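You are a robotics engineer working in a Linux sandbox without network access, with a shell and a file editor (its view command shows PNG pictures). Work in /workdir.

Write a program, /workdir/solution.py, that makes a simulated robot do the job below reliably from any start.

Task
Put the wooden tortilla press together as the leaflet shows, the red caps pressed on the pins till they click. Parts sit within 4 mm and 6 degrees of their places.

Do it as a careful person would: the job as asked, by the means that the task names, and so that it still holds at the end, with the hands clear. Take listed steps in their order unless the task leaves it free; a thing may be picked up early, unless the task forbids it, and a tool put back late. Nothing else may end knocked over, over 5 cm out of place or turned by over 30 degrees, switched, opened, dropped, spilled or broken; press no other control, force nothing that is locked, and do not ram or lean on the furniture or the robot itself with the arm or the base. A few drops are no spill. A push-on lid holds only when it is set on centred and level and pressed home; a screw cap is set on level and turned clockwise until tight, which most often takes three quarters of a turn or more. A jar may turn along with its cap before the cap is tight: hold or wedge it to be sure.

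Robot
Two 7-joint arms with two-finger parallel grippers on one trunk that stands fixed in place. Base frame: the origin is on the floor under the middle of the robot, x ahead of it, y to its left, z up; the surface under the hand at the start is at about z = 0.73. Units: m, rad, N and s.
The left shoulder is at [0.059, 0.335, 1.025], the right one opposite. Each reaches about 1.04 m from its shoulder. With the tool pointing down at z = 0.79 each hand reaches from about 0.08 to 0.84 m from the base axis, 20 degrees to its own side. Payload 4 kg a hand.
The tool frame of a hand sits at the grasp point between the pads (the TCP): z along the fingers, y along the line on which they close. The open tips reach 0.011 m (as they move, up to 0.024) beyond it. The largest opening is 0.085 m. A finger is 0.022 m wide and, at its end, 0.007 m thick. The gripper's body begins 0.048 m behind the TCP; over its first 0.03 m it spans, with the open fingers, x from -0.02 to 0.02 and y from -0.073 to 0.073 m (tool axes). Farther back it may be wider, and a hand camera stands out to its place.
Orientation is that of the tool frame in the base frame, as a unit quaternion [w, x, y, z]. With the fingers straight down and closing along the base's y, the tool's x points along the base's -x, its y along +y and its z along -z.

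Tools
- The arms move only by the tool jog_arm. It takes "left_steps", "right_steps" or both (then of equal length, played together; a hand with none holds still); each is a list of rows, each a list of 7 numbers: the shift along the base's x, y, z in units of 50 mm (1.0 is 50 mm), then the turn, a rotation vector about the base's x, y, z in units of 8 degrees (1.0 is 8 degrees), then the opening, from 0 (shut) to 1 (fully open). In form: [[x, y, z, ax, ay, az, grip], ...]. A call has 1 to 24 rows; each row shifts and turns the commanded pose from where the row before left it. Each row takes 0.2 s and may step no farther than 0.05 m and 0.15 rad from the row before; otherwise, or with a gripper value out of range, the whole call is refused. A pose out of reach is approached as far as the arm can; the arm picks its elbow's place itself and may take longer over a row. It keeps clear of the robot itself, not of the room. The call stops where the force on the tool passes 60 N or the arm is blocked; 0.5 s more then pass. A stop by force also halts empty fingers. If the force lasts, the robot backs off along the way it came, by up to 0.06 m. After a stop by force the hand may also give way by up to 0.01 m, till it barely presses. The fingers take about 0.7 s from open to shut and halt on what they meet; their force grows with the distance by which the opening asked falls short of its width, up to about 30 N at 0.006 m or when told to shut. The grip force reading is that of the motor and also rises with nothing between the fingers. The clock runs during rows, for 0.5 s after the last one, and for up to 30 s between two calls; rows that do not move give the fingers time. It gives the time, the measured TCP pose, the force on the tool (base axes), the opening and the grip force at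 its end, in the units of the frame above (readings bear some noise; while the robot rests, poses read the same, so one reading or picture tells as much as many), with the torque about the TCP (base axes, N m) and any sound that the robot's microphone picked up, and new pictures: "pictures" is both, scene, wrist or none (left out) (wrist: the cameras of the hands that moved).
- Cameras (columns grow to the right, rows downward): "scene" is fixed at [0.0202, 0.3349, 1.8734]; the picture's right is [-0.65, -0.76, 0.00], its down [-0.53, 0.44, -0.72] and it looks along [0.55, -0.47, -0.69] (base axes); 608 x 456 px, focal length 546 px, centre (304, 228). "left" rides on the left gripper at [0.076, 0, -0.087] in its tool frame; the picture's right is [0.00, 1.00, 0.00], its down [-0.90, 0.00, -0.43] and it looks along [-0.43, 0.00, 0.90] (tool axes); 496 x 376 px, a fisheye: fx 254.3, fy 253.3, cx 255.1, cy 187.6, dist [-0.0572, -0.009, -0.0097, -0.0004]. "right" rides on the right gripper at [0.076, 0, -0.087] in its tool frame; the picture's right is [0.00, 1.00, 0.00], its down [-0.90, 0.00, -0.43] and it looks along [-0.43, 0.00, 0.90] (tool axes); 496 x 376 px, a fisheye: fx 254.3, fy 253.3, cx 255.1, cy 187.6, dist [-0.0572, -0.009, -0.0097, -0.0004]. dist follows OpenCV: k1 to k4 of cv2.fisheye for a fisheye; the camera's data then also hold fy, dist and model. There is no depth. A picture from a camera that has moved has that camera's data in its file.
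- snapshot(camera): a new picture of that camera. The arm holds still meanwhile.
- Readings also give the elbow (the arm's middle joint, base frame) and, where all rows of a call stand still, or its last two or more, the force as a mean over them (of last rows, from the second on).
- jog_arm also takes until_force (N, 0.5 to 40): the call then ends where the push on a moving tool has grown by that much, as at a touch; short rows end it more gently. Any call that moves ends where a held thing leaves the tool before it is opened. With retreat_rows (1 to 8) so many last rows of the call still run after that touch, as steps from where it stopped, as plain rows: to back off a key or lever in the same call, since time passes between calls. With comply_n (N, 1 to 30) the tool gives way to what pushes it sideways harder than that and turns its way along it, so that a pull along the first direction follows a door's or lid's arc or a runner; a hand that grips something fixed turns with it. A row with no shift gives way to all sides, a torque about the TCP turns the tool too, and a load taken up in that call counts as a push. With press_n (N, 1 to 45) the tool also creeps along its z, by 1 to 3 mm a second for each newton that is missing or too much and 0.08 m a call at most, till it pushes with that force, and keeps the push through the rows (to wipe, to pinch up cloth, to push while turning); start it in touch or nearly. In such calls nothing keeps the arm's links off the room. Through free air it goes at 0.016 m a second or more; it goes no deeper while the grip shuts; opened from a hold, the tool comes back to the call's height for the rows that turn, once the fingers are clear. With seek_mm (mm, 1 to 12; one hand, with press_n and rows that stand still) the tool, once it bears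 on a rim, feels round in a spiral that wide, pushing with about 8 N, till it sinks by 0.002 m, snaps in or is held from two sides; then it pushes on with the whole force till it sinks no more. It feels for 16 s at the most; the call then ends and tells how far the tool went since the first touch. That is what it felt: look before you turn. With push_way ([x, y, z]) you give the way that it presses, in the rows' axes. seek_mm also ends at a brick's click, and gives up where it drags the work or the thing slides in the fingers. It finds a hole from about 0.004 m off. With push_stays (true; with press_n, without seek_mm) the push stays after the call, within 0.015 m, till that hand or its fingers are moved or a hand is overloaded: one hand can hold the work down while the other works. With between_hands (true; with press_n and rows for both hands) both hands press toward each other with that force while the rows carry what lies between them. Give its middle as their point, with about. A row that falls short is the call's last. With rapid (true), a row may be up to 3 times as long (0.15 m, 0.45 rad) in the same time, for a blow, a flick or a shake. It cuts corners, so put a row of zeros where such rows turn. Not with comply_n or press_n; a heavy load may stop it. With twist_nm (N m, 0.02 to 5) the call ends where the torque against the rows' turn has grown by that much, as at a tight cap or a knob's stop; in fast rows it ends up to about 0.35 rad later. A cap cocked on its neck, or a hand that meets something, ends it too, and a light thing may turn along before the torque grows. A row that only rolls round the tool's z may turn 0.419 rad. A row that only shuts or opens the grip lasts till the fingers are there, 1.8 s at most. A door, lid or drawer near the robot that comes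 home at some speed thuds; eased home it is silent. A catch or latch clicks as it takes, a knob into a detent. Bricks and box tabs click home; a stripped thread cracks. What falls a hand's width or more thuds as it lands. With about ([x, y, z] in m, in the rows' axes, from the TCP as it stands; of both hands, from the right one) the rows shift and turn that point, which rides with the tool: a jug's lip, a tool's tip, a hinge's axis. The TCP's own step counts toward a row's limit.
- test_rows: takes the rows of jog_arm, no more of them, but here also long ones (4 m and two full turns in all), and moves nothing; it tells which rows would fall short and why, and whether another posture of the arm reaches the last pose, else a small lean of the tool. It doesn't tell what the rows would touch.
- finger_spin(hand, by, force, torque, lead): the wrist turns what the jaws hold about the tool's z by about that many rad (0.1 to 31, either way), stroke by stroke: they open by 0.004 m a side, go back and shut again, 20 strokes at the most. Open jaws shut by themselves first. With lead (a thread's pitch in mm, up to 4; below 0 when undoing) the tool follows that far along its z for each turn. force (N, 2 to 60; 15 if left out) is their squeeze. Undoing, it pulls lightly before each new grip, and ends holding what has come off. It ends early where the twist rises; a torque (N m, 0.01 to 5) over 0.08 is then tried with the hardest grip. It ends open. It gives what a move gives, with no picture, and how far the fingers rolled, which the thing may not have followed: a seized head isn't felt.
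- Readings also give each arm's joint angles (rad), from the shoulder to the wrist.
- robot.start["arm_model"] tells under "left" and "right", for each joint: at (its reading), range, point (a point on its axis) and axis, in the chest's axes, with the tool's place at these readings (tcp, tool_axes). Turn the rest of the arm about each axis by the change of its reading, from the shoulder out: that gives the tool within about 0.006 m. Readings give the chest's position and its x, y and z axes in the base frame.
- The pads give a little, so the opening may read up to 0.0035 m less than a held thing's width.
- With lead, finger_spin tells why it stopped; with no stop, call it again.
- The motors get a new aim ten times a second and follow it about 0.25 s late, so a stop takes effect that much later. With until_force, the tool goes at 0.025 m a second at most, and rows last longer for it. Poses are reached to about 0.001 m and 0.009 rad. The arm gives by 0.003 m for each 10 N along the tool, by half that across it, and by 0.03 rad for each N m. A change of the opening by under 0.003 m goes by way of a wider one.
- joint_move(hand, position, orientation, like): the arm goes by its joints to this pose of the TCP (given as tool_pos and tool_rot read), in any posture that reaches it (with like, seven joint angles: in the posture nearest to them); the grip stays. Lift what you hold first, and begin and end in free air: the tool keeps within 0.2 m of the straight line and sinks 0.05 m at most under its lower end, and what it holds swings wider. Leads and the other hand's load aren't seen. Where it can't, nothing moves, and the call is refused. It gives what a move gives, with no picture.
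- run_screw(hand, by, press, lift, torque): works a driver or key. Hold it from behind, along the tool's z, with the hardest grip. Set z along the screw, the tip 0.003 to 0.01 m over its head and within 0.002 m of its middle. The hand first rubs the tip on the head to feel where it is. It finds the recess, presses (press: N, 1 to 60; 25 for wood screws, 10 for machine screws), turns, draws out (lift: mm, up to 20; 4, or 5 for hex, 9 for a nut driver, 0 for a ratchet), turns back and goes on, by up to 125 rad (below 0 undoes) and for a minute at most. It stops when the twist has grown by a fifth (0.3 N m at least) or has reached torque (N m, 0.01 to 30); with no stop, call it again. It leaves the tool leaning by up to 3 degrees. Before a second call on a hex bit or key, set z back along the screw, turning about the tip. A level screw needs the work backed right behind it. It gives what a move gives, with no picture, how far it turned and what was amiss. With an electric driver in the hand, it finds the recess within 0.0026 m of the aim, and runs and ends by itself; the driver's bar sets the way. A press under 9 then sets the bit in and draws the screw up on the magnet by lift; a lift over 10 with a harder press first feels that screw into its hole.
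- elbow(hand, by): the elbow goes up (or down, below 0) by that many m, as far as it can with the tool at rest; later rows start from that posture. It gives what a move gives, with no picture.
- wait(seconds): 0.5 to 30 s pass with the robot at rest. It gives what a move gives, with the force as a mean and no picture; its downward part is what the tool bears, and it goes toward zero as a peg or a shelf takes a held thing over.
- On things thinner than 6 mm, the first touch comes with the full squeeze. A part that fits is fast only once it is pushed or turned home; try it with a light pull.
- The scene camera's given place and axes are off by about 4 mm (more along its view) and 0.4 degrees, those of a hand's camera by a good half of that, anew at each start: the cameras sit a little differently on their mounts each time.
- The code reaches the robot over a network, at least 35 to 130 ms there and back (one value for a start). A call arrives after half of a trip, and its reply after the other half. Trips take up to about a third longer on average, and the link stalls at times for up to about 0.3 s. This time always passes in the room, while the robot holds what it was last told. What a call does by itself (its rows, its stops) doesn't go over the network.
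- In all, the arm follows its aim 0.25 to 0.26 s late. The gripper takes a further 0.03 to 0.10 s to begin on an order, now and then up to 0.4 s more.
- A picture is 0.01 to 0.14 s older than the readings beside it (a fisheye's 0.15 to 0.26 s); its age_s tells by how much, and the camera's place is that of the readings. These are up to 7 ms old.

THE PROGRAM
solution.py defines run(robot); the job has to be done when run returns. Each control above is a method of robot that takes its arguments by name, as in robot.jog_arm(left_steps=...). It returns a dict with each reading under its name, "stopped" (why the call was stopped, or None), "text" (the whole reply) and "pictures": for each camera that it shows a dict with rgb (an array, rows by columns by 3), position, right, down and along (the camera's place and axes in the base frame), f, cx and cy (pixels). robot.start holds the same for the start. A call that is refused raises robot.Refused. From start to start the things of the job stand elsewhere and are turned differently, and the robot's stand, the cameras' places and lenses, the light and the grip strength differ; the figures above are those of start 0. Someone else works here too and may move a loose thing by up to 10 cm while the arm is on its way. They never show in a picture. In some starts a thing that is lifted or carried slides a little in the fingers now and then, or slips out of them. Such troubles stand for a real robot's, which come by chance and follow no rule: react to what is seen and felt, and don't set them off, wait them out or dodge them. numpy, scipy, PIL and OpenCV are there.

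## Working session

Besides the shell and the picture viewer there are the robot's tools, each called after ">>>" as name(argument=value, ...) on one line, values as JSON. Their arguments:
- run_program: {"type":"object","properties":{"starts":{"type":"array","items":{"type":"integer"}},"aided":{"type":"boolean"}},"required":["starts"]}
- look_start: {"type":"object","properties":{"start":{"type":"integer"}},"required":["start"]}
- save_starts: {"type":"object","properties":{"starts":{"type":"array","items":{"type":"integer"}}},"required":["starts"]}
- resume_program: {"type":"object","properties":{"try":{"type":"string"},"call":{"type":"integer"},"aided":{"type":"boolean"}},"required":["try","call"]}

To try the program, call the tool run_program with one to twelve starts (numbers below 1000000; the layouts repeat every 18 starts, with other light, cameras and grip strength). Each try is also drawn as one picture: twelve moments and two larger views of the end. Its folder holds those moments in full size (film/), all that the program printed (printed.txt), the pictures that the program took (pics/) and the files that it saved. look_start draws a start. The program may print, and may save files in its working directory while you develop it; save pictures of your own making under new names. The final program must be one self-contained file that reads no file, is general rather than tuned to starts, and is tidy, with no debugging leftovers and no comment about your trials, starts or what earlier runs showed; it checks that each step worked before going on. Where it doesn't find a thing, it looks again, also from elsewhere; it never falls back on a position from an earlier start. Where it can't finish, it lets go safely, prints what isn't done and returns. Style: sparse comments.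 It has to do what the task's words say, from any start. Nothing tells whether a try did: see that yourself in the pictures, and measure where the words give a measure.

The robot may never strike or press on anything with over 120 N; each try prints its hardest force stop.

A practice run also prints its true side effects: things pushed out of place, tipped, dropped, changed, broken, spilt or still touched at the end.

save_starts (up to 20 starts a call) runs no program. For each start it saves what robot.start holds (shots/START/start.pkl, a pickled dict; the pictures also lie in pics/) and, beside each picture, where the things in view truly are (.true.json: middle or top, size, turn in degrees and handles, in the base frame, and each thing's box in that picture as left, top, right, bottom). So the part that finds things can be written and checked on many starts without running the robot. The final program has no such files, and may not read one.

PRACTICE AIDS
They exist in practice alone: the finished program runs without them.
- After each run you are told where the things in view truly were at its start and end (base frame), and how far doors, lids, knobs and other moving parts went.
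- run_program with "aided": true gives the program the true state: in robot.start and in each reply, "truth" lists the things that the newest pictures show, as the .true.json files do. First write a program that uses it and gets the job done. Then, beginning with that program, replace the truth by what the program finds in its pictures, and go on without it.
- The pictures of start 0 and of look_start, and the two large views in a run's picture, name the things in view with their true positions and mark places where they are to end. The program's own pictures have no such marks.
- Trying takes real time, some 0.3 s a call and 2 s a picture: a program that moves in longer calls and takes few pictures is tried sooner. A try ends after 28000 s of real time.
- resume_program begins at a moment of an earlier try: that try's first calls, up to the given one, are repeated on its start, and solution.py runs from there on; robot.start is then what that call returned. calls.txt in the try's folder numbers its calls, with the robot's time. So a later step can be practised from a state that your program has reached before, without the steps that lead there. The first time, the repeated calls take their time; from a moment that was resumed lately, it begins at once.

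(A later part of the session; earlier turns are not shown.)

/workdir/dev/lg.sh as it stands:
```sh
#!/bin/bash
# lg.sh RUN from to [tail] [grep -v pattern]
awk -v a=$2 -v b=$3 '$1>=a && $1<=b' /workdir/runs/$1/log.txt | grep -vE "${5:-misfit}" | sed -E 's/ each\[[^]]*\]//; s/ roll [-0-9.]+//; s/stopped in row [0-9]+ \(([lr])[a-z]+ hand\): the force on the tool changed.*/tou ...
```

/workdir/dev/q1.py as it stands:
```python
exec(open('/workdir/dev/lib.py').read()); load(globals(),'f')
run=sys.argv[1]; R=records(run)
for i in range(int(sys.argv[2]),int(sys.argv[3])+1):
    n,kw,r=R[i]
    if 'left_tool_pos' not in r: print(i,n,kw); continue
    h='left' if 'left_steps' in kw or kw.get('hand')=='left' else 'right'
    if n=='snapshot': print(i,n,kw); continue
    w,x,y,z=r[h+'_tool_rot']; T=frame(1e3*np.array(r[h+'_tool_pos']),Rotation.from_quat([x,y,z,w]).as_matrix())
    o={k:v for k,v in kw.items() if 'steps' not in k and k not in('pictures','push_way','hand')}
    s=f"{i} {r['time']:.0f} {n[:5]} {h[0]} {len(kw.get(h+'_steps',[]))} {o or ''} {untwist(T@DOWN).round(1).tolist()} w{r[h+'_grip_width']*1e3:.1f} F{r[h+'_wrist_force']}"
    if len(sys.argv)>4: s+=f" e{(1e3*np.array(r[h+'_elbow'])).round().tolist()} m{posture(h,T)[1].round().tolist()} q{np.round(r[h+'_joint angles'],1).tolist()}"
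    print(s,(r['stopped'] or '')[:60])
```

```bash
cd /workdir; cat src/f_run.py; cat dev/devlog.py; python dev/q1.py 032_start213 270 360 e | cut -c1-220 | grep -v snapshot | awk 'NR%1==0' | head -0; bash dev/lg.sh 032_start213 270 380
```

```text
# ---------------------------------------------------------------- assembling

SLIDES = np.array([(0.8, 0.3, 0.8, 0.3, 1.2, 0.3), (2.5, 0.4, 3, 0.4, 3, 0.4), (8, 0.4, 8, 0.4, 12, 0.4)])
# Places at which to show a part to the other hand: nearer to the robot than its seat, higher, and turned.
SHOWS = [(0, 0, 0), (70, 90, 0)] + [(back, 130, spin) for back in (120, 220) for spin in (0, 45, -45, 90, -90)]


class Assembly(Planner):
    def grip(self, hand, tool, opening, width, short):
        """Goes down round a part and shuts the fingers; higher up if they meet its rest instead."""
        arms = self.arms
        if arms.creep(hand, tool, 6):
            if norm(arms.pose(hand)[:3, 3] - tool[:3, 3]) > short:
                raise Trouble('something is in the way of the fingers')
            tool = backed(arms.pose(hand), 1.5)
        for _ in range(3):
            arms.settle(hand, tool)
            arms.set_grip(hand, 0)
            log('gripped', hand, arms.width(hand), arms.force(hand))  #D
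            if arms.width(hand) <= width + 3:
                break
            arms.set_grip(hand, opening)
            tool = shift(1.5 * Z) @ tool
        if not width - 4 <= arms.width(hand) <= width + 3:
            arms.set_grip(hand, opening)
            raise Trouble('the fingers missed the part')

    def let_go(self, hand, opening):
        self.follow()
        self.arms.set_grip(hand, opening)
        self.held = None
        self.arms.glide(hand, backed(self.arms.aim[hand]))

    def pick(self, name, plan):
        """Takes hold of a part after a last look from just above it."""
        arms, hand, grasp = self.arms, plan.hand, plan.grasp
        tool = self.at[name] @ plan.pick @ grasp.tool
        opening = self.opening(hand, name, self.at[name], tool, grasp.width) or grasp.width + 9
        self.make_room(hand, [tool, backed(tool)], opening)
        arms.set_grip(hand, opening)
        self.travel(hand, backed(tool))
        before = self.at[name]
        self.track(name, [arms.view(hand)])
        tool = self.at[name] @ inv(before) @ tool
        arms.settle(hand, backed(tool, 40))
        self.grip(hand, tool, opening, grasp.width, 8 if name in ('lever', 'saddle') else 4)
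        slack = untwist(inv(arms.pose(hand)) @ tool)[:3] * (1, 0, 1)
        self.held, self.holder, self.hold = name, hand, shift(slack) @ inv(grasp.tool)
        arms.load[hand], self.holds = arms.width(hand), [self.hold]
        self.back_out()

    def held_as(self):
        return Grasp(0, inv(self.hold), self.arms.width(self.holder) + 1)

    def lay_down(self, spot=None):
        """Sets the part held on the board, at the spot given or else at the nearest that will do."""
        name, hand, grasp = self.held, self.holder, self.held_as()
        spots = self.spots(name)
        spots = spots[np.argsort(norm(spots[:, :3, 3] - self.at[name][:3, 3], axis=1) + 100 * self.whim(len(spots)))]
        spots = shift(8 * Z) @ (spots if spot is None else np.r_[[spot], spots]) @ tipping(name, grasp)
        rolls = ((T, self.can_pick(hand, name, T, grasp)[1]) for T in spots)
        for tool in itertools.islice((T @ roll @ grasp.tool for T, roll in rolls if roll is not None), 8):
            with suppress(NoWay):
                self.make_room(hand, [tool], grasp.width)
                self.travel(hand, shift(8 * Z) @ tool)
                self.arms.creep(hand, shift(-20 * Z) @ tool, 4, pace=1.5)
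                return self.let_go(hand, grasp.width + 9)
        raise Trouble(f'there is no room to put the {kind_of(name)} down')

    def draw_clear(self, name):
        arms, (hand, tool, way) = self.arms, self.drag(name)
        log('drag', name, hand, untwist(tool @ DOWN), way)  #D
        arms.set_grip(hand, 0)
        self.travel(hand, shift(25 * Z) @ tool)
        if arms.creep(hand, shift(-6 * Z) @ tool, 3, pace=2):
            arms.jog(hand, [np.r_[way / 50 / 20, 0, 0, 0]] * 20, press_n=4, push_way=[0, 0, -1])
            self.note(name, shift(0.7 * way) @ self.at[name])
        arms.glide(hand, shift(40 * Z) @ arms.aim[hand])

    def watch(self, name, plan):
        """Puts the other hand where it sees the joint from the side on which the part can slide in the fingers.
        Where no such view of the seat is to be had, it returns a shift at which to show the part instead."""
        hand, helper, (_, entry, joint), model = plan.hand, OTHER[plan.hand], ENTRY[kind_of(name)], model_of(name)
        near_joint = model.filling[np.argsort(norm(model.filling - joint, axis=1))[:20]]
        keep_off = self.sweep(hand, name, plan.roll @ plan.grasp.tool)
        if not self.held:
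            keep_off += arm_shape(hand, self.at[name] @ plan.pick @ plan.grasp.tool, 45)
        later = None if plan.backing is None else self.seat(pin_of(name)) @ plan.backing

        def wish(backs, poses):
            sideways = np.abs(backs @ tool[:3, 1])
            detour = 0 if later is None else (norm(poses[:, :3, 3] - later[:3, 3], axis=1) / 100
                                              + angle(poses[:, :3, 2], later[:3, 2]) / 30)
            return np.where(sideways > 0.4, 7 * np.maximum(0.75 - sideways, 0) + detour, np.inf)

        if self.arms.grip[helper]:
            self.arms.set_grip(helper, 0)
        at_seat = self.seat(name, entry + 14)
        pivot = shift(at_seat[:3, 3])
        for back, up, spin in SHOWS:
            aside = shift(-back, 0, up) @ pivot @ turn(Z, spin) @ inv(pivot)
            T = aside @ at_seat
            tool = T @ plan.roll @ plan.grasp.tool
            arm, load = arm_shape(hand, tool, plan.grasp.width), apply(inv(tool) @ T, model.skin)
            if not up or (strain(hand, tool) < np.inf and self.room(hand, tool, 30, self.obstacles(name), load) > 20):
                with suppress(NoWay):
                    self.face(apply(T, near_joint), 0.8 * LOOK_FROM[kind_of(name)], [helper], wish, self.parts(name) + arm,
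                              keep_off + arm + model.shape.at(T), SIGHTS, 0.6)
                    return aside if up else None
        return None

    def back_pin(self, hand, pin, tool):
        """Pushes a pin home with the shut fingers, which then stay against its head."""
        arms, behind, home = self.arms, self.seat(pin, BEHIND_PIN) @ tool, self.seat(pin, 0.5) @ tool
        try:
            self.travel(hand, shift(30 * Z) @ behind)
        except NoWay:
            self.park(self.holder)
            self.travel(hand, shift(30 * Z) @ behind)
        if arms.creep(hand, behind, 6):
            raise Trouble('something is in the way behind the pin')
        if arms.creep(hand, home, 5, pace=2):
            arms.creep(hand, home, 5, pace=2)
        out = (home - arms.pose(hand))[:3, 3] @ self.inward(pin)
        self.at[pin] = self.seat(pin, max(out, 0))
        if out > 8:
            self.joined.discard(pin)
            raise Trouble('the pin is stuck')

    def measure(self, least=0, at_seat=True):
        """Sees where the seat is and how the part sits in the fingers; a slide of under `least` is ignored."""
        name, model = self.held, model_of(self.held)
        own, side = views = [self.arms.view(h) for h in (self.holder, OTHER[self.holder])]
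        if at_seat:
            fits = [self.track(carrier, views) for carrier in carriers(name)]
            side.tool = inv(fits[-1].shift(1)) @ side.tool
        best = None
        log('MEASURE', name, self, side.tool)  #D
        for sigma in SLIDES:
            fit = Fit(model, own.tool @ self.holds[-1], views, self.parts(name), sigma, own.tool @ shift(0, 0, TIP - 8))
            log('inhand', name, fit, fit.drift[:6])  #D
            if best is None or fit.score > best.score + 0.04:
                best = fit
            if best.edges > 0.6 and sigma[0] > 1:
                break
        if best.edges < 0.5:
            raise Trouble(f'the {kind_of(name)} cannot be made out in the fingers')
        if norm(best.drift[:6]) > least:
            self.hold = inv(own.tool) @ best.pose
            if best.sigma[0] > 1:
                self.holds.append(self.hold)

    def insert(self, name, plan):
        """Lines the part up by sight, eases it in and lets go of it."""
        arms, hand, kind = self.arms, plan.hand, kind_of(name)
        entry = ENTRY[kind][1]

        def tool(out):
            return self.seat(name, out) @ plan.roll @ inv(self.hold)

        self.travel(hand, tool(entry + 14))
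        for width in (4, 7, 10):
            if (aside := self.watch(name, plan)) is not None:
                self.travel(hand, aside @ tool(entry + 14))
                self.measure(at_seat=False)
                self.travel(hand, tool(entry + 14))
            for _ in range(3):
                self.measure()
                _, beside, turned = self.misfit(name)
                arms.glide(hand, tool(entry + 6))
                if beside < 4 and turned < 3:
                    break
            stop = self.stop(hand, name, plan.roll @ inv(self.hold), plan.grasp.width)
            if stop is None:
                raise Trouble(f'the {kind} has slid too far in the fingers')
            if kind == 'cap':
                self.back_pin(OTHER[hand], pin_of(name), plan.backing)
                self.travel(hand, tool(entry + 6))
                self.track('base', [arms.view(hand)])
                arms.settle(hand, tool(entry + 6))
            caught = arms.creep(hand, tool(entry - 5), 3, pace=1)
            if self.press(name, caught, width) if kind == 'cap' else self.ease(name, stop[0], caught, width):
                if name in ('lid', 'lever'):
                    self.centre(name, tool)
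                return self.let_go(hand, stop[1])
            self.back_out()
            self.setbacks += 1
            del self.holds[1:]
        raise Trouble(f'the {kind} does not go in')

    def inward(self, name):
        return -self.seat(name)[:3, :3] @ ENTRY[kind_of(name)][0]

    def advance(self, name, out):
        """The pose of the holding hand that brings the part straight along its way in to so far out."""
        return shift(self.inward(name) * (self.misfit(name)[0] - out)) @ self.arms.aim[self.holder]

    def ease(self, name, gap, caught, width):
        """Moves a part in, feeling for the opening where it catches. True if it went far enough.
        A pin goes by stages, since one that misses a hole may push the base along unfelt."""
        arms, hand, is_pin = self.arms, self.holder, kind_of(name) == 'pin'
        for goal in (63, 46, gap) if is_pin else (-2,):
            while (out := self.misfit(name)[0]) > max(goal + 2, gap + 4):
                if caught and not arms.feel(hand, self.inward(name), 3 if is_pin else 4, width):
                    return is_pin and out < PIN_GAPS[-1] + 2
                caught = self.misfit(name)[0] > goal and arms.creep(hand, self.advance(name, goal), 4.5, pace=2)
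                if not caught:
                    break
            if goal > gap:
                self.track('base', [arms.view(h) for h in SIDE])
                if self.misfit(name)[0] > goal + 6:
                    return False
        return True

    def centre(self, name, tool):
        """Brings the eye of the lid or the lever in line with the holes of its fork."""
        for _ in range(3):
            self.measure(least=2.5)
            _, beside, turned = self.misfit(name)
            if beside < 1.4 and turned < 1.5:
                return
            self.arms.glide(self.holder, tool(3.5))
            self.arms.creep(self.holder, tool(-2), 3, pace=1)

    def press(self, name, caught, width):
        """Presses a cap on, step by step. True once it has clicked."""
        arms, hand = self.arms, self.holder
        rest = arms.force(hand)
        if caught or arms.creep(hand, self.advance(name, -1), 3, pace=1):
            if self.misfit(name)[0] > 3 and not arms.clicked() and not arms.feel(hand, self.inward(name), 3, width):
                if self.misfit(name)[0] > 6:
                    return False
        start = arms.aim[hand]
        for depth in np.arange(1.5, 20, 1.5):
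            goal = shift(depth * self.inward(name)) @ start
            if arms.clicked() or norm(arms.force(hand) - rest) > 14:
                break
            arms.play(hand, [goal], trim=0, lag=20)
            log('press', self.misfit(name)[0], depth, arms.force(hand), arms.force(OTHER[hand]))  #D
        return arms.clicked()

    def back_out(self):
        """Draws the part held straight out of its seat."""
        entry = ENTRY[kind_of(self.held)][1]
        out, beside, _ = self.misfit(self.held)
        if out < entry + 6 and beside < 15:
            self.arms.glide(self.holder, self.advance(self.held, entry + 12))

    def stand_back(self):
        """Takes the hands away from the work; a part that is still held stays held."""
        arms = self.arms
        self.follow()
        if self.held and arms.load[self.holder] is None:
            self.held = None
        for hand in SIDE:
            with suppress(Trouble):
                if not self.free(hand):
                    self.back_out()
                    continue
                if arms.grip[hand] == 0 and arms.width(hand) > 3:
                    arms.set_grip(hand, min(arms.width(hand) + 9, 85))
                if self.room(hand, arms.pose(hand), arms.width(hand), self.obstacles()) < 15:
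                    arms.glide(hand, backed(arms.aim[hand]))

    def in_seat(self, name):
        """A pin counts once it is through all three holes; it is judged by its head, which is what shows."""
        out, beside, turned = self.misfit(name)
        if kind_of(name) == 'pin':
            return -4 < out < PIN_GAPS[-1] + 4 and norm((inv(self.seat(name)) @ self.at[name])[1:3, 3]) < 4.5 and turned < 8
        return abs(out) < 3 and beside < 3 and turned < 5 and (kind_of(name) != 'cap' or self.arms.clicked())

    def seated(self, name, views):
        """Whether the views show a part in its seat."""
        fit = self.fit(name, views)
        if fit.edges < 0.5 or fit.worst < 0.33:
            return False
        for carrier in carriers(name):
            self.track(carrier, views)
        self.note(name, fit.pose)
        return self.in_seat(name)

    def choose(self, name):
        """The plans for a part; of two alike, it takes the other if that is much easier."""
        self.dip = max(self.floor - apply(self.at[name], model_of(name).skin)[:, 2].min() - 1, 0)
        plans, twin = self.plans(name, self.at[name]), name.replace('1', '2')
        cost = plans[0].cost if plans else np.inf
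        if cost > 1.5 and twin != name and twin not in self.joined:
            with suppress(Trouble):
                self.locate(twin)
                self.at[name], self.at[twin] = self.at[twin], self.at[name]
                others = self.plans(name, self.at[name])
                if others and others[0].cost < cost:
                    return others
                self.at[name], self.at[twin] = self.at[twin], self.at[name]
        return plans

    def attempt(self, name):
        """One go at a part, from wherever it is. True once it is in its seat."""
        if self.held != name and name in self.at and self.misfit(name)[1] < 12 and self.seated(name, self.look_at(name)):
            return True
        if self.held:
            plan = self.ending(self.holder, name, self.held_as()) if self.held == name else None
            if plan is None:
                return self.lay_down()
        else:
            self.locate(name)
            if self.in_seat(name):
                return True
            plans = self.choose(name)
            detour = None if plans and plans[0].cost < 4 else self.relay(name)
            if detour and (not plans or detour[0].cost + 2 < plans[0].cost):
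                log('relay', name, detour[1], detour[0].hand)  #D
                self.pick(name, detour[0])
                return self.lay_down(detour[1])
            if not plans:
                return self.draw_clear(name)
            plan = plans[0]
            log('plan', name, plan.hand, plan.cost, untwist(plan.grasp.tool @ DOWN), untwist(plan.pick)[3:], untwist(plan.roll)[3:])  #D
            self.watch(name, plan)
            self.pick(name, plan)
        self.insert(name, plan)
        if kind_of(name) == 'cap':
            self.at[name] = self.seat(name)
            self.stand_back()
            return True
        return self.seated(name, [self.arms.view(h) for h in SIDE])

    def review(self, name, failures):
        """After a failure: finds the base again and, if it goes on, checks the part fitted before."""
        if self.held and failures % 2 == 0:
            self.lay_down()
        for carrier in carriers(name):
            self.locate(carrier)
        before = STEPS[STEPS.index(name) - 1]
        if failures > 1 and kind_of(before) != 'cap' and not self.seated(before, self.look_at(before)):
            self.joined.discard(before)

    def assemble(self):
        goes, failures, failed = dict.fromkeys(STEPS, 0), dict.fromkeys(STEPS, 0), False
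        why = 'a part does not stay in its seat'
        while name := next((n for n in STEPS if n not in self.joined), None):
            log('STEP', name, self)  #D
            goes[name] += 1
            if goes[name] > 20:
                raise Trouble(why)
            try:
                if failed:
                    failed = False
                    self.review(name, failures[name])
                elif self.attempt(name):
                    log('DONE', name, self.at[name])  #D
                    self.joined.add(name)
                    self.dip, self.setbacks, self.arms.heard = 0, 0, ''
            except Trouble as trouble:
                log('TROUBLE', name, trouble)  #D
                why, failed = str(trouble), True
                failures[name] += 1
                self.setbacks += 1
                self.stand_back()

    def push_lid(self, off):
        """Pushes on the lid's edge, which stands out by `off` to one side, till it is in line."""
        arms = self.arms
        edge = self.seat('lid') @ shift(-50 * X) @ turn(Z, 90 * np.sign(off)) @ shift(77.5 * X)
        away = shift((abs(off) + 8) * edge[:3, 0])
        tools = [edge @ fingers_at(half - 1, 8, lean, side) for lean in (10, 25) for side, half in SHUT_TIPS]
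        for hand, tool in sorted(itertools.product(SIDE, tools), key=lambda o: strain(*o)):
            if strain(hand, tool) < np.inf and self.room(hand, tool, 0, self.obstacles('lid')) > 3:
                arms.set_grip(hand, 0)
                self.travel(hand, shift(30 * Z) @ away @ tool)
                if not arms.creep(hand, away @ tool, 6):
                    arms.creep(hand, tool, 5, pace=1)
                return arms.glide(hand, backed(away @ tool))

    def square_lid(self):
        """The hinge leaves the lid some play: sees that it has not swung aside during the work."""
        for _ in range(4):
            with suppress(Trouble):
                views = self.look_at('lid')
                for name in ('base', 'lid'):
                    self.track(name, views)
                off = apply(inv(self.seat('lid')) @ self.at['lid'], -50 * X)[1]
                log('lid off', off)  #D
                if abs(off) < 4:
                    return
                self.push_lid(off)
            self.setbacks += 1
        raise Trouble('the lid was not seen to be in line')

    def finish(self):
        self.stand_back()
        with suppress(Trouble):
            if self.held:
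                self.lay_down()
        with suppress(Trouble):
            if self.held:
                height = apply(self.at[self.held], model_of(self.held).skin)[:, 2].min() - self.floor
                self.arms.creep(self.holder, shift(-(height + 14) * Z) @ self.arms.aim[self.holder], 4, pace=2)
                self.let_go(self.holder, self.arms.width(self.holder) + 10)
        for hand in SIDE:
            with suppress(Trouble):
                self.park(hand)


def run(robot):
    job = Assembly(robot)
    try:
        job.survey()
        job.assemble()
        job.square_lid()
    except Trouble as why:
        print(f'Not done: {why}. Still to fit: {", ".join(n for n in STEPS if n not in job.joined) or "nothing"}.')
    job.finish()


# ---- development wrapper
import pickle as _pk, time as _tm
_STATE = {'truth': None, 'n': 0, 't': 0}
_LOG = None


def _truth(name, T):
    k = name.split()[0]
    c = apply(T, np.array({'base': (0, 0, 55), 'lid': (27, 0, 23), 'saddle': (0, 0, 0), 'lever': (116.5, 0, 0), 'pin': (26, 0, 0), 'cap': (12, 0, 0)}[k], float))
    yaw = np.degrees(np.arctan2(T[1, 0], T[0, 0]))
    s = f'({c[0]:.1f},{c[1]:.1f},{c[2]:.1f}) yaw {yaw:.1f} pitch {np.degrees(np.arcsin(T[2, 0])):.1f} roll {np.degrees(np.arcsin(T[2, 1])):.1f}'
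    L = [t for t in _STATE['truth'] or [] if t['name'].split()[-1] == k]
    if L:
        t = min(L, key=lambda t: norm(np.array(t['centre']) * 1e3 - c))
        d = c - np.array(t['centre']) * 1e3
        s += f' ERR({d[0]:.1f},{d[1]:.1f},{d[2]:.1f})'
        if k not in ('pin', 'cap'):
            s += f" {(yaw - t['yaw']) % 180 - 90:.1f} tilt {t['tilt']}"
    return s


def log(tag, *a):
    global _LOG
    if _LOG is None:
        _LOG = open('log.txt', 'w')
    out = []
    if tag in ('TRACK', 'MEASURE'):
        name, job, extra = a
        _pk.dump((tag, _STATE['n'], name, {k: getattr(job, k) for k in _KEYS + ('held', 'holder', 'hold', 'holds')}, extra), open('fits.pkl', 'ab'))
        return
    if tag == 'STEP':
        name, job = a
        if name in _SAVED:
            return
        _SAVED.add(name)
        _pk.dump(({k: getattr(job, k) for k in _KEYS}, {k: getattr(job.arms, k) for k in _ARMS}, job.arms.now['time']), open(f"state_{name.replace(' ', '')}.pkl", 'wb'))
        a = (name,)
    for v in a:
        if isinstance(v, Fit):
            v = f"n{v.count} e{v.edges:.2f} w{v.worst:.2f} c{v.colour:.2f} each{np.round(v.each, 2).tolist()} " + _truth(a[0], v.pose)
        elif isinstance(v, np.ndarray) and v.shape == (4, 4):
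            v = _truth(a[0], v) if isinstance(a[0], str) and a[0].split()[0] in MODELS else np.round(untwist(v), 1).tolist()
        elif isinstance(v, (np.ndarray, float)):
            v = np.round(v, 1).tolist()
        out.append(str(v))
    print(f"{_STATE['n']} {_STATE['t']:.0f}s {tag}", *out, file=_LOG, flush=True)


class _Rec:
    def __init__(self, robot):
        self._r, self.start, self.Refused = robot, robot.start, robot.Refused
        self._f = open('rec.pkl', 'wb')
        self._keep('start', {}, robot.start)

    def _keep(self, name, kw, r):
        _STATE['truth'] = r.get('truth') or _STATE['truth']
        _STATE['t'] = r.get('time', _STATE['t'])
        q = dict(r)
        q['pictures'] = {c: dict(p, rgb=cv2.imencode('.png', p['rgb'])[1]) for c, p in r.get('pictures', {}).items()}
        _pk.dump((name, kw, q), self._f)
        self._f.flush()

    def __getattr__(self, name):
        def call(**kw):
            r = getattr(self._r, name)(**kw)
            _STATE['n'] += 1
            self._keep(name, kw, r)
            if r.get('stopped') or 'heard' in r.get('text', ''):
                log('!', name, (r.get('stopped') or '')[:90], [l for l in r['text'].split('\n') if l.startswith('heard')])
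            return r
        return call


_run = run


def run(robot):
    t0 = _tm.time()
    try:
        _run(_Rec(robot))
    finally:
        log('end', f'real {_tm.time() - t0:.0f}s cpu {_tm.process_time():.0f}s')


_KEYS = ('at', 'joined', 'rests', 'floor', 'bounds', 'area')
_ARMS = ('aim', 'grip', 'nominal', 'mounts')
_RESUME = None
_SAVED = set()
277 555s fit pin 2 n329 e0.30 w0.19 c0.51 (651.6,-114.3,757.5) yaw -158.6 pitch -2.2 ERR(-34.4,20.7,-4.5)
277 555s fit pin 2 n331 e0.38 w0.28 c0.54 (691.4,-169.3,770.8) yaw -95.0 pitch -46.9 ERR(5.4,-34.3,8.8)
277 555s fit pin 2 n348 e0.28 w0.23 c0.51 (714.6,-69.4,755.0) yaw 38.2 pitch -7.5 ERR(28.6,65.6,-7.0)
277 555s fit pin 2 n338 e0.37 w0.35 c0.66 (690.8,-183.8,808.7) yaw -88.8 pitch 14.2 ERR(4.8,-48.8,46.7)
277 555s fit pin 2 n358 e0.64 w0.51 c0.87 (684.4,-133.4,751.6) yaw -92.3 pitch -12.5 ERR(-1.6,1.6,-10.4)
277 555s search pin 2 n358 e0.64 w0.51 c0.87 (684.4,-133.4,751.6) yaw -92.3 pitch -12.5 ERR(-1.6,1.6,-10.4) 19
287 576s fit pin 2 n342 e0.62 w0.57 c0.71 (684.8,-134.8,756.3) yaw -92.6 pitch -9.9 ERR(-1.2,0.2,-5.7)
287 576s located pin 2 (684.8,-134.8,756.3) yaw -92.6 pitch -9.9 ERR(-1.2,0.2,-5.7)
287 576s plan pin 2 right 0.3 [-1.6, 0.0, 12.5, -0.0, 10.0, 0.0] [0.0, 0.0, 0.0] [5.0, 0.0, 0.0]
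298 602s fit pin 2 n183 e0.47 w0.43 c0.87 (686.0,-133.8,756.3) yaw -90.9 pitch -9.9 ERR(0.0,1.2,-5.7)
302 608s gripped right 22 [-0.1, -2.3, 0.4]
306 618s ! jog_arm stopped in row 13 (left hand): the arm was blocked (arm near the other arm); the commanded []
307 619s TROUBLE pin 2 the right arm was held up: stopped in row 13 (left hand): the arm was blocked (arm near the other arm); the commanded pose is n
307 619s TROUBLE pin 2 no camera can get a view
321 663s ! jog_arm touch r
332 684s fit base n617 e0.78 w0.79 c0.89 (664.4,126.6,797.6) yaw -0.8 pitch 0.0 ERR(0.4,-0.4,0.6) 0.2 tilt 0
332 684s located base (664.4,126.6,797.6) yaw -0.8 pitch 0.0 ERR(0.4,-0.4,0.6) 0.2 tilt 0
337 693s fit lever n426 e0.66 w0.64 c0.81 (664.4,127.7,836.6) yaw -0.5 pitch -0.1 ERR(-0.6,-0.3,0.6) 0.5 tilt 0
337 693s fit base n616 e0.77 w0.74 c0.87 (663.8,126.7,797.6) yaw -0.8 pitch 0.0 ERR(-0.2,-0.3,0.6) 0.2 tilt 0
348 717s fit pin 2 n346 e0.69 w0.66 c0.75 (536.6,265.1,752.6) yaw -179.0 pitch -7.0 ERR(-0.4,1.1,2.6)
348 717s located pin 2 (536.6,265.1,752.6) yaw -179.0 pitch -7.0 ERR(-0.4,1.1,2.6)
348 717s plan pin 2 left 1.0 [-10.4, 0.0, 18.0, -0.0, -10.0, -0.0] [-15.0, 0.0, 0.0] [0.0, 0.0, 0.0]
359 745s fit pin 2 n168 e0.42 w0.40 c0.88 (536.4,265.0,752.6) yaw -177.1 pitch -7.0 ERR(-0.6,1.0,2.6)
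364 753s gripped left 22 [0.2, 0.1, 0.1]
371 766s fit base n427 e0.78 w0.74 c0.84 (664.6,127.1,797.6) yaw -0.7 pitch 0.0 ERR(0.6,0.1,0.6) 0.3 tilt 0
371 766s inhand pin 2 n245 e0.76 w0.53 c0.89 (550.0,222.5,836.4) yaw -90.7 pitch 0.6 ERR(-0.0,-0.5,2.4) [0.1, 0.0, 1.3, -0.0, 0.7, 0.1]
371 766s inhand pin 2 n247 e0.78 w0.63 c0.88 (550.0,223.2,835.5) yaw -90.8 pitch 1.1 ERR(0.0,0.2,1.5) [-0.8, -0.1, 2.3, -0.0, 1.2, 0.2]
376 772s fit base n430 e0.77 w0.71 c0.81 (664.0,126.7,797.6) yaw -0.9 pitch -0.0 ERR(-0.0,-0.3,0.6) 0.1 tilt 0
379 775s fit base n431 e0.75 w0.70 c0.86 (664.6,127.0,797.6) yaw -0.8 pitch -0.0 ERR(0.6,0.0,0.6) 0.2 tilt 0
380 778s ! jog_arm touch l
```

```bash
cd /workdir; cat src/a_geo.py
```

```text
"""Assembles the tortilla press. Lengths are in mm, poses are 4x4 matrices in the robot's base frame."""
import itertools
from collections import namedtuple
from contextlib import suppress
from functools import lru_cache

import cv2
import numpy as np
from numpy.linalg import inv, norm
from scipy.linalg import eigvalsh
from scipy.spatial.transform import Rotation

X, Y, Z = np.eye(3)
SIDE = {'left': 1, 'right': -1}
OTHER = {'left': 'right', 'right': 'left'}
rng = np.random.default_rng(0)


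class Trouble(Exception):
    pass


class NoWay(Trouble):
    pass


# ---------------------------------------------------------------- geometry

def frame(p=(0, 0, 0), R=np.eye(3)):
    T = np.eye(4)
    T[:3, :3], T[:3, 3] = R, p
    return T


def shift(*p):
    return frame(p if len(p) == 3 else p[0])


def turn(axis, degrees):
    return frame(R=Rotation.from_rotvec(np.radians(degrees) * axis).as_matrix())


def apply(T, P):
    return P @ np.swapaxes(T[..., :3, :3], -1, -2) + (T[..., None, :3, 3] if T.ndim > 2 else T[:3, 3])


def unit(v):
    return v / (norm(v, axis=-1, keepdims=True) + 1e-12)


def twist(v):
    """Pose from a shift and a rotation vector in degrees; also for stacks."""
    T = np.tile(np.eye(4), v.shape[:-1] + (1, 1))
    T[..., :3, :3], T[..., :3, 3] = Rotation.from_rotvec(np.radians(v[..., 3:])).as_matrix(), v[..., :3]
    return T


def untwist(T):
    return np.r_[T[:3, 3], np.degrees(Rotation.from_matrix(T[:3, :3]).as_rotvec())]


def angle(a, b):
    return np.degrees(np.arccos(np.clip((unit(a) * unit(b)).sum(-1), -1, 1)))


class Shape:
    """A union of boxes and rods (round about their own x), each given as (frame, half sizes, is a rod)."""

    def __init__(self, solids=()):
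        self.solids = list(solids)
        self.frames = np.array([s[0] for s in self.solids]).reshape(-1, 4, 4)
        self.half = np.array([s[1] for s in self.solids]).reshape(-1, 3)
        self.round = np.array([s[2] for s in self.solids], bool)

    def at(self, T):
        return Shape(zip(T @ self.frames, self.half, self.round))

    def __add__(self, other):
        return Shape(self.solids + other.solids)

    def local(self, P):
        R = self.frames[:, :3, :3]
        flat = P @ R.transpose(1, 0, 2).reshape(3, -1)
        return flat.reshape(len(P), len(R), 3) - np.einsum('bi,bij->bj', self.frames[:, :3, 3], R)

    def distances(self, P):
        L = self.local(P)
        q = np.abs(L) - self.half
        q[:, self.round, 1] = norm(L[:, self.round, 1:], axis=2) - self.half[self.round, 1]
        q[:, self.round, 2] = -1e3
        return norm(np.maximum(q, 0), axis=2) + np.minimum(q.max(2), 0)

    def hides(self, P, eye):
        start = self.local(P)
        way = unit(self.local(eye[None]) - start) + 1e-9
        half = np.maximum(self.half - 0.25, 0)
        a, b = (-half - start) / way, (half - start) / way
        near, far = np.minimum(a, b).max(2), np.maximum(a, b).min(2)
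        s, w = start[..., 1:], way[..., 1:]
        ww, sw = (w * w).sum(2), (s * w).sum(2)
        root = np.sqrt(np.maximum(sw * sw - ww * ((s * s).sum(2) - half[:, 1] ** 2), 0))
        near = np.where(self.round, np.maximum(near, (-sw - root) / ww), near)
        far = np.where(self.round, np.minimum(far, (-sw + root) / ww), far)
        return ((far > np.maximum(near, 0.8)) & (near < norm(P - eye, axis=1)[:, None])).any(1)

    def skins(self, step):
        out = []
        for T, half, is_rod in self.solids:
            xs, ys, zs = (np.linspace(-h, h, int(2 * h / step) + 2) for h in half)
            if is_rod:
                a = np.linspace(0, 2 * np.pi, 4 * int(1.6 * half[1] / step + 3), endpoint=False)
                P = np.array([(x, half[1] * np.cos(b), half[1] * np.sin(b)) for x in xs for b in a])
            else:
                P = np.array(list(itertools.product(xs, ys, zs)))
                P = P[(np.abs(P) > half - 1e-6).any(1)]
            out.append(apply(T, P))
        return out


def box(x0, x1, y0, y1, z0, z1):
    lo, hi = np.array([x0, y0, z0]), np.array([x1, y1, z1])
    return shift((lo + hi) / 2), np.abs(hi - lo) / 2, False


def rod(a, b, radius):
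    a, b = np.array(a, float), np.array(b, float)
    x = unit(b - a)
    y = unit(np.cross(np.eye(3)[np.argmin(np.abs(x))], x))
    return frame((a + b) / 2, np.c_[x, y, np.cross(x, y)]), np.array([norm(b - a) / 2, radius, radius]), True


def ring(centre, axis, radius):
    return rod(centre, centre + 0.01 * axis, radius)


class Model:
    """What a part looks like: its solids, the rings drawn on them (holes), its colour and its middle."""

    def __init__(self, colour, middle, solids, rings=()):
        self.colour, self.middle, self.shape = colour, np.array(middle, float), Shape(solids)
        self.finish = 'matt' if colour == 'steel' else 'plain'
        self.skin = np.concatenate(self.shape.skins(9))
        self.step = np.clip(norm(np.ptp(self.skin, axis=0)) / 60, 1.5, 4)
        rows = []
        for i, (T, half, is_rod) in enumerate(solids + list(rings)):
            P, along = self.rims(half) if is_rod else self.ridges(half)
            P = apply(T, P)
            keep = self.bare(P, i) if i < len(solids) else np.ones(len(P), bool)
            rows.append(np.c_[P, along @ T[:3, :3].T][keep])
        self.creases = np.concatenate(rows)
        P = rng.uniform(self.skin.min(0), self.skin.max(0), (20000, 3))
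        P = P[self.shape.distances(P).min(1) < -1]
        for T, half, _ in rings:
            if half[1] > 20:
                P = P[norm(P[:, :2] - T[:2, 3], axis=1) > half[1] + 10]
        chosen, gap = [], norm(P - self.middle, axis=1)
        for _ in range(60):
            chosen.append(P[gap.argmax()])
            gap = np.minimum(gap, norm(P - chosen[-1], axis=1))
        self.filling = np.array(chosen)

    def bare(self, P, i):
        return (np.delete(self.shape.distances(P), i, 1) > 0.4).all(1)

    def spread(self, half):
        n = int((2 * half - 3) / self.step)
        return (np.arange(n) - (n - 1) / 2) * self.step

    def ridges(self, half):
        rows = [(np.roll((t, u * half[k - 2], v * half[k - 1]), k), np.eye(3)[k])
                for k in range(3) for u in (-1, 1) for v in (-1, 1) for t in self.spread(half[k])]
        return (np.array(a) for a in zip(*rows))

    def rims(self, half):
        a = np.linspace(0, 2 * np.pi, int(6.3 * half[1] / self.step) + 4, endpoint=False)
        ends = (-half[0], half[0]) if half[0] > 0.1 else (0,)
        rows = [((x, half[1] * np.cos(b), half[1] * np.sin(b)), (0, -np.sin(b), np.cos(b))) for x in ends for b in a]
        return (np.array(a) for a in zip(*rows))

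    def edges(self, T, eye):
        """Points and directions, in the part's frame, of the edges that show from the eye."""
        eye, rows = apply(inv(T), eye), [self.creases]
        for i, (F, half, is_rod) in enumerate(self.shape.solids):
            e = (eye - F[:3, 3]) @ F[:3, :3]
            if is_rod and norm(e[1:]) > half[1]:
                for a in np.arctan2(e[2], e[1]) + np.array([-1, 1]) * np.arccos(half[1] / norm(e[1:])):
                    P = apply(F, np.outer(self.spread(half[0]), X) + half[1] * (np.cos(a) * Y + np.sin(a) * Z))
                    rows.append(np.c_[P, np.tile(F[:3, 0], (len(P), 1))][self.bare(P, i)])
        rows = np.concatenate(rows)
        return rows[~self.shape.hides(rows[:, :3], eye)]


# Base: x toward the low fork, y toward the pins' heads. Lid and lever lie along their x; pin and cap
# have their origin at the head's inner face and at the mouth, with x toward the tip and the closed end.
LOW, TALL = np.array([115, 0, 45.3]), np.array([-115, 0, 94.3])


def fork(hinge, back):
    x, _, z = hinge
    solids = [box(np.sign(x) * 132.9, np.sign(x) * 139.4, -29.7, 29.7, 26.9, back),
              box(np.sign(x) * 84.5, np.sign(x) * 139.4, -29.7, 29.7, 4.3, 26.9)]
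    for s in (-1, 1):
        solids += [rod((x, s * 14.8, z), (x, s * 30, z), 16.4), box(x - 16.1, x + 16.1, s * 14.8, s * 30, 26.9, z - 9)]
    return solids


MODELS = {
    'base': Model('wood', (0, 0, 30),
                  [box(-84.5, 84.5, -84.5, 84.5, 4.3, 26.9), box(-131.1, -98.9, -14.8, 14.8, 26.9, 77.9)]
                  + fork(LOW, 48.7) + fork(TALL, 98),
                  [ring(28.1 * Z, Z, 70)] + [ring(h + s * Y, Y, 4.5) for h in (LOW, TALL) for s in (-30, 30)]),
    'lid': Model('wood', (20, 0, 17),
                 [box(-77.5, 77.5, -77.5, 77.5, 0, 18.5), box(-59.5, 77.5, -13.7, 13.7, 18.5, 33.1),
                  box(77.5, 108.6, -13.7, 13.7, 2.8, 33.1), rod((114.7, -13.7, 17.1), (114.7, 13.7, 17.1), 16.5),
                  rod((0, 0, 33.1), (0, 0, 43), 4), rod((30, 0, 33.1), (30, 0, 43), 4)],
                 [ring(np.array([114.7, s, 17.1]), Y, 4.5) for s in (-13.7, 13.7)]),
    'lever': Model('dark', (115, 0, 0),
                   [rod((0, -13.8, 0), (0, 13.8, 0), 16.4), box(10, 164.2, -13.8, 13.8, -10.8, 10.8),
                    box(164.2, 249, -13.4, 13.4, -7.6, 7.6)],
                   [ring(s * Y, Y, 4.5) for s in (-13.8, 13.8)]),
    'saddle': Model('black', (0, 0, 0), [box(-27.8, 27.8, -13.7, 13.7, -9.9, 9.9)],
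                    [ring(np.array([x, 0, z]), Z, 4.6) for x in (-15, 15) for z in (-9.9, 9.9)]),
    'pin': Model('steel', (15, 0, 0), [rod(-23.7 * X, -0.3 * X, 10.8), rod(-0.3 * X, 73 * X, 3.9)]),
    'cap': Model('red', (12, 0, 0), [rod(0.3 * X, 23.7 * X, 10.8)], [ring(0.3 * X, X, 4.2)]),
}
CAMERA = frame((75.7, 0, -87), np.array([[0, -0.9019, -0.432], [1, 0, 0], [0, -0.432, 0.9019]]))
TIP = 24


@lru_cache(None)
def gripper(width):
    """The fingers (first six solids) and their links at an opening in whole mm, in the tool frame."""
    y, ahead = width / 2, np.sqrt(57.1 ** 2 - (width / 2 - 4.9) ** 2) - 43.5
    knuckle = np.arctan2(43.5 + ahead, y - 4.9) - 0.97
    elbow = np.array([30.6 + 31.7 * np.cos(knuckle), -83.5 + 31.7 * np.sin(knuckle)])
    solids = []
    for s in (-1, 1):
        solids += [box(-11, 11, s * y, s * (y + 7), ahead - 26.5, ahead + 11),
                   box(-7.5, 7.5, s * (y + 7), s * (y + 15), ahead - 30, ahead - 4),
                   box(-13, 13, s * (y + 3), s * (y + 28), ahead - 44, ahead - 28)]
    for s in (-1, 1):
        for a, b, depth in ((elbow, (y + 25.7, ahead - 40), 14), ((12.7, -77), (y + 7.8, ahead - 34), 20),
                            ((30.6, -83.5), elbow, 14)):
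            a, b = np.r_[0, s * a[0], a[1]], np.r_[0, s * b[0], b[1]]
            z = unit(b - a)
            solids.append((frame((a + b) / 2, np.c_[X, np.cross(z, X), z]),
                           np.array([depth, 7.5, norm(b - a) / 2 + 6]), False))
    return Shape(solids + [box(-30, 30, -40, 40, -100, -63)])
```

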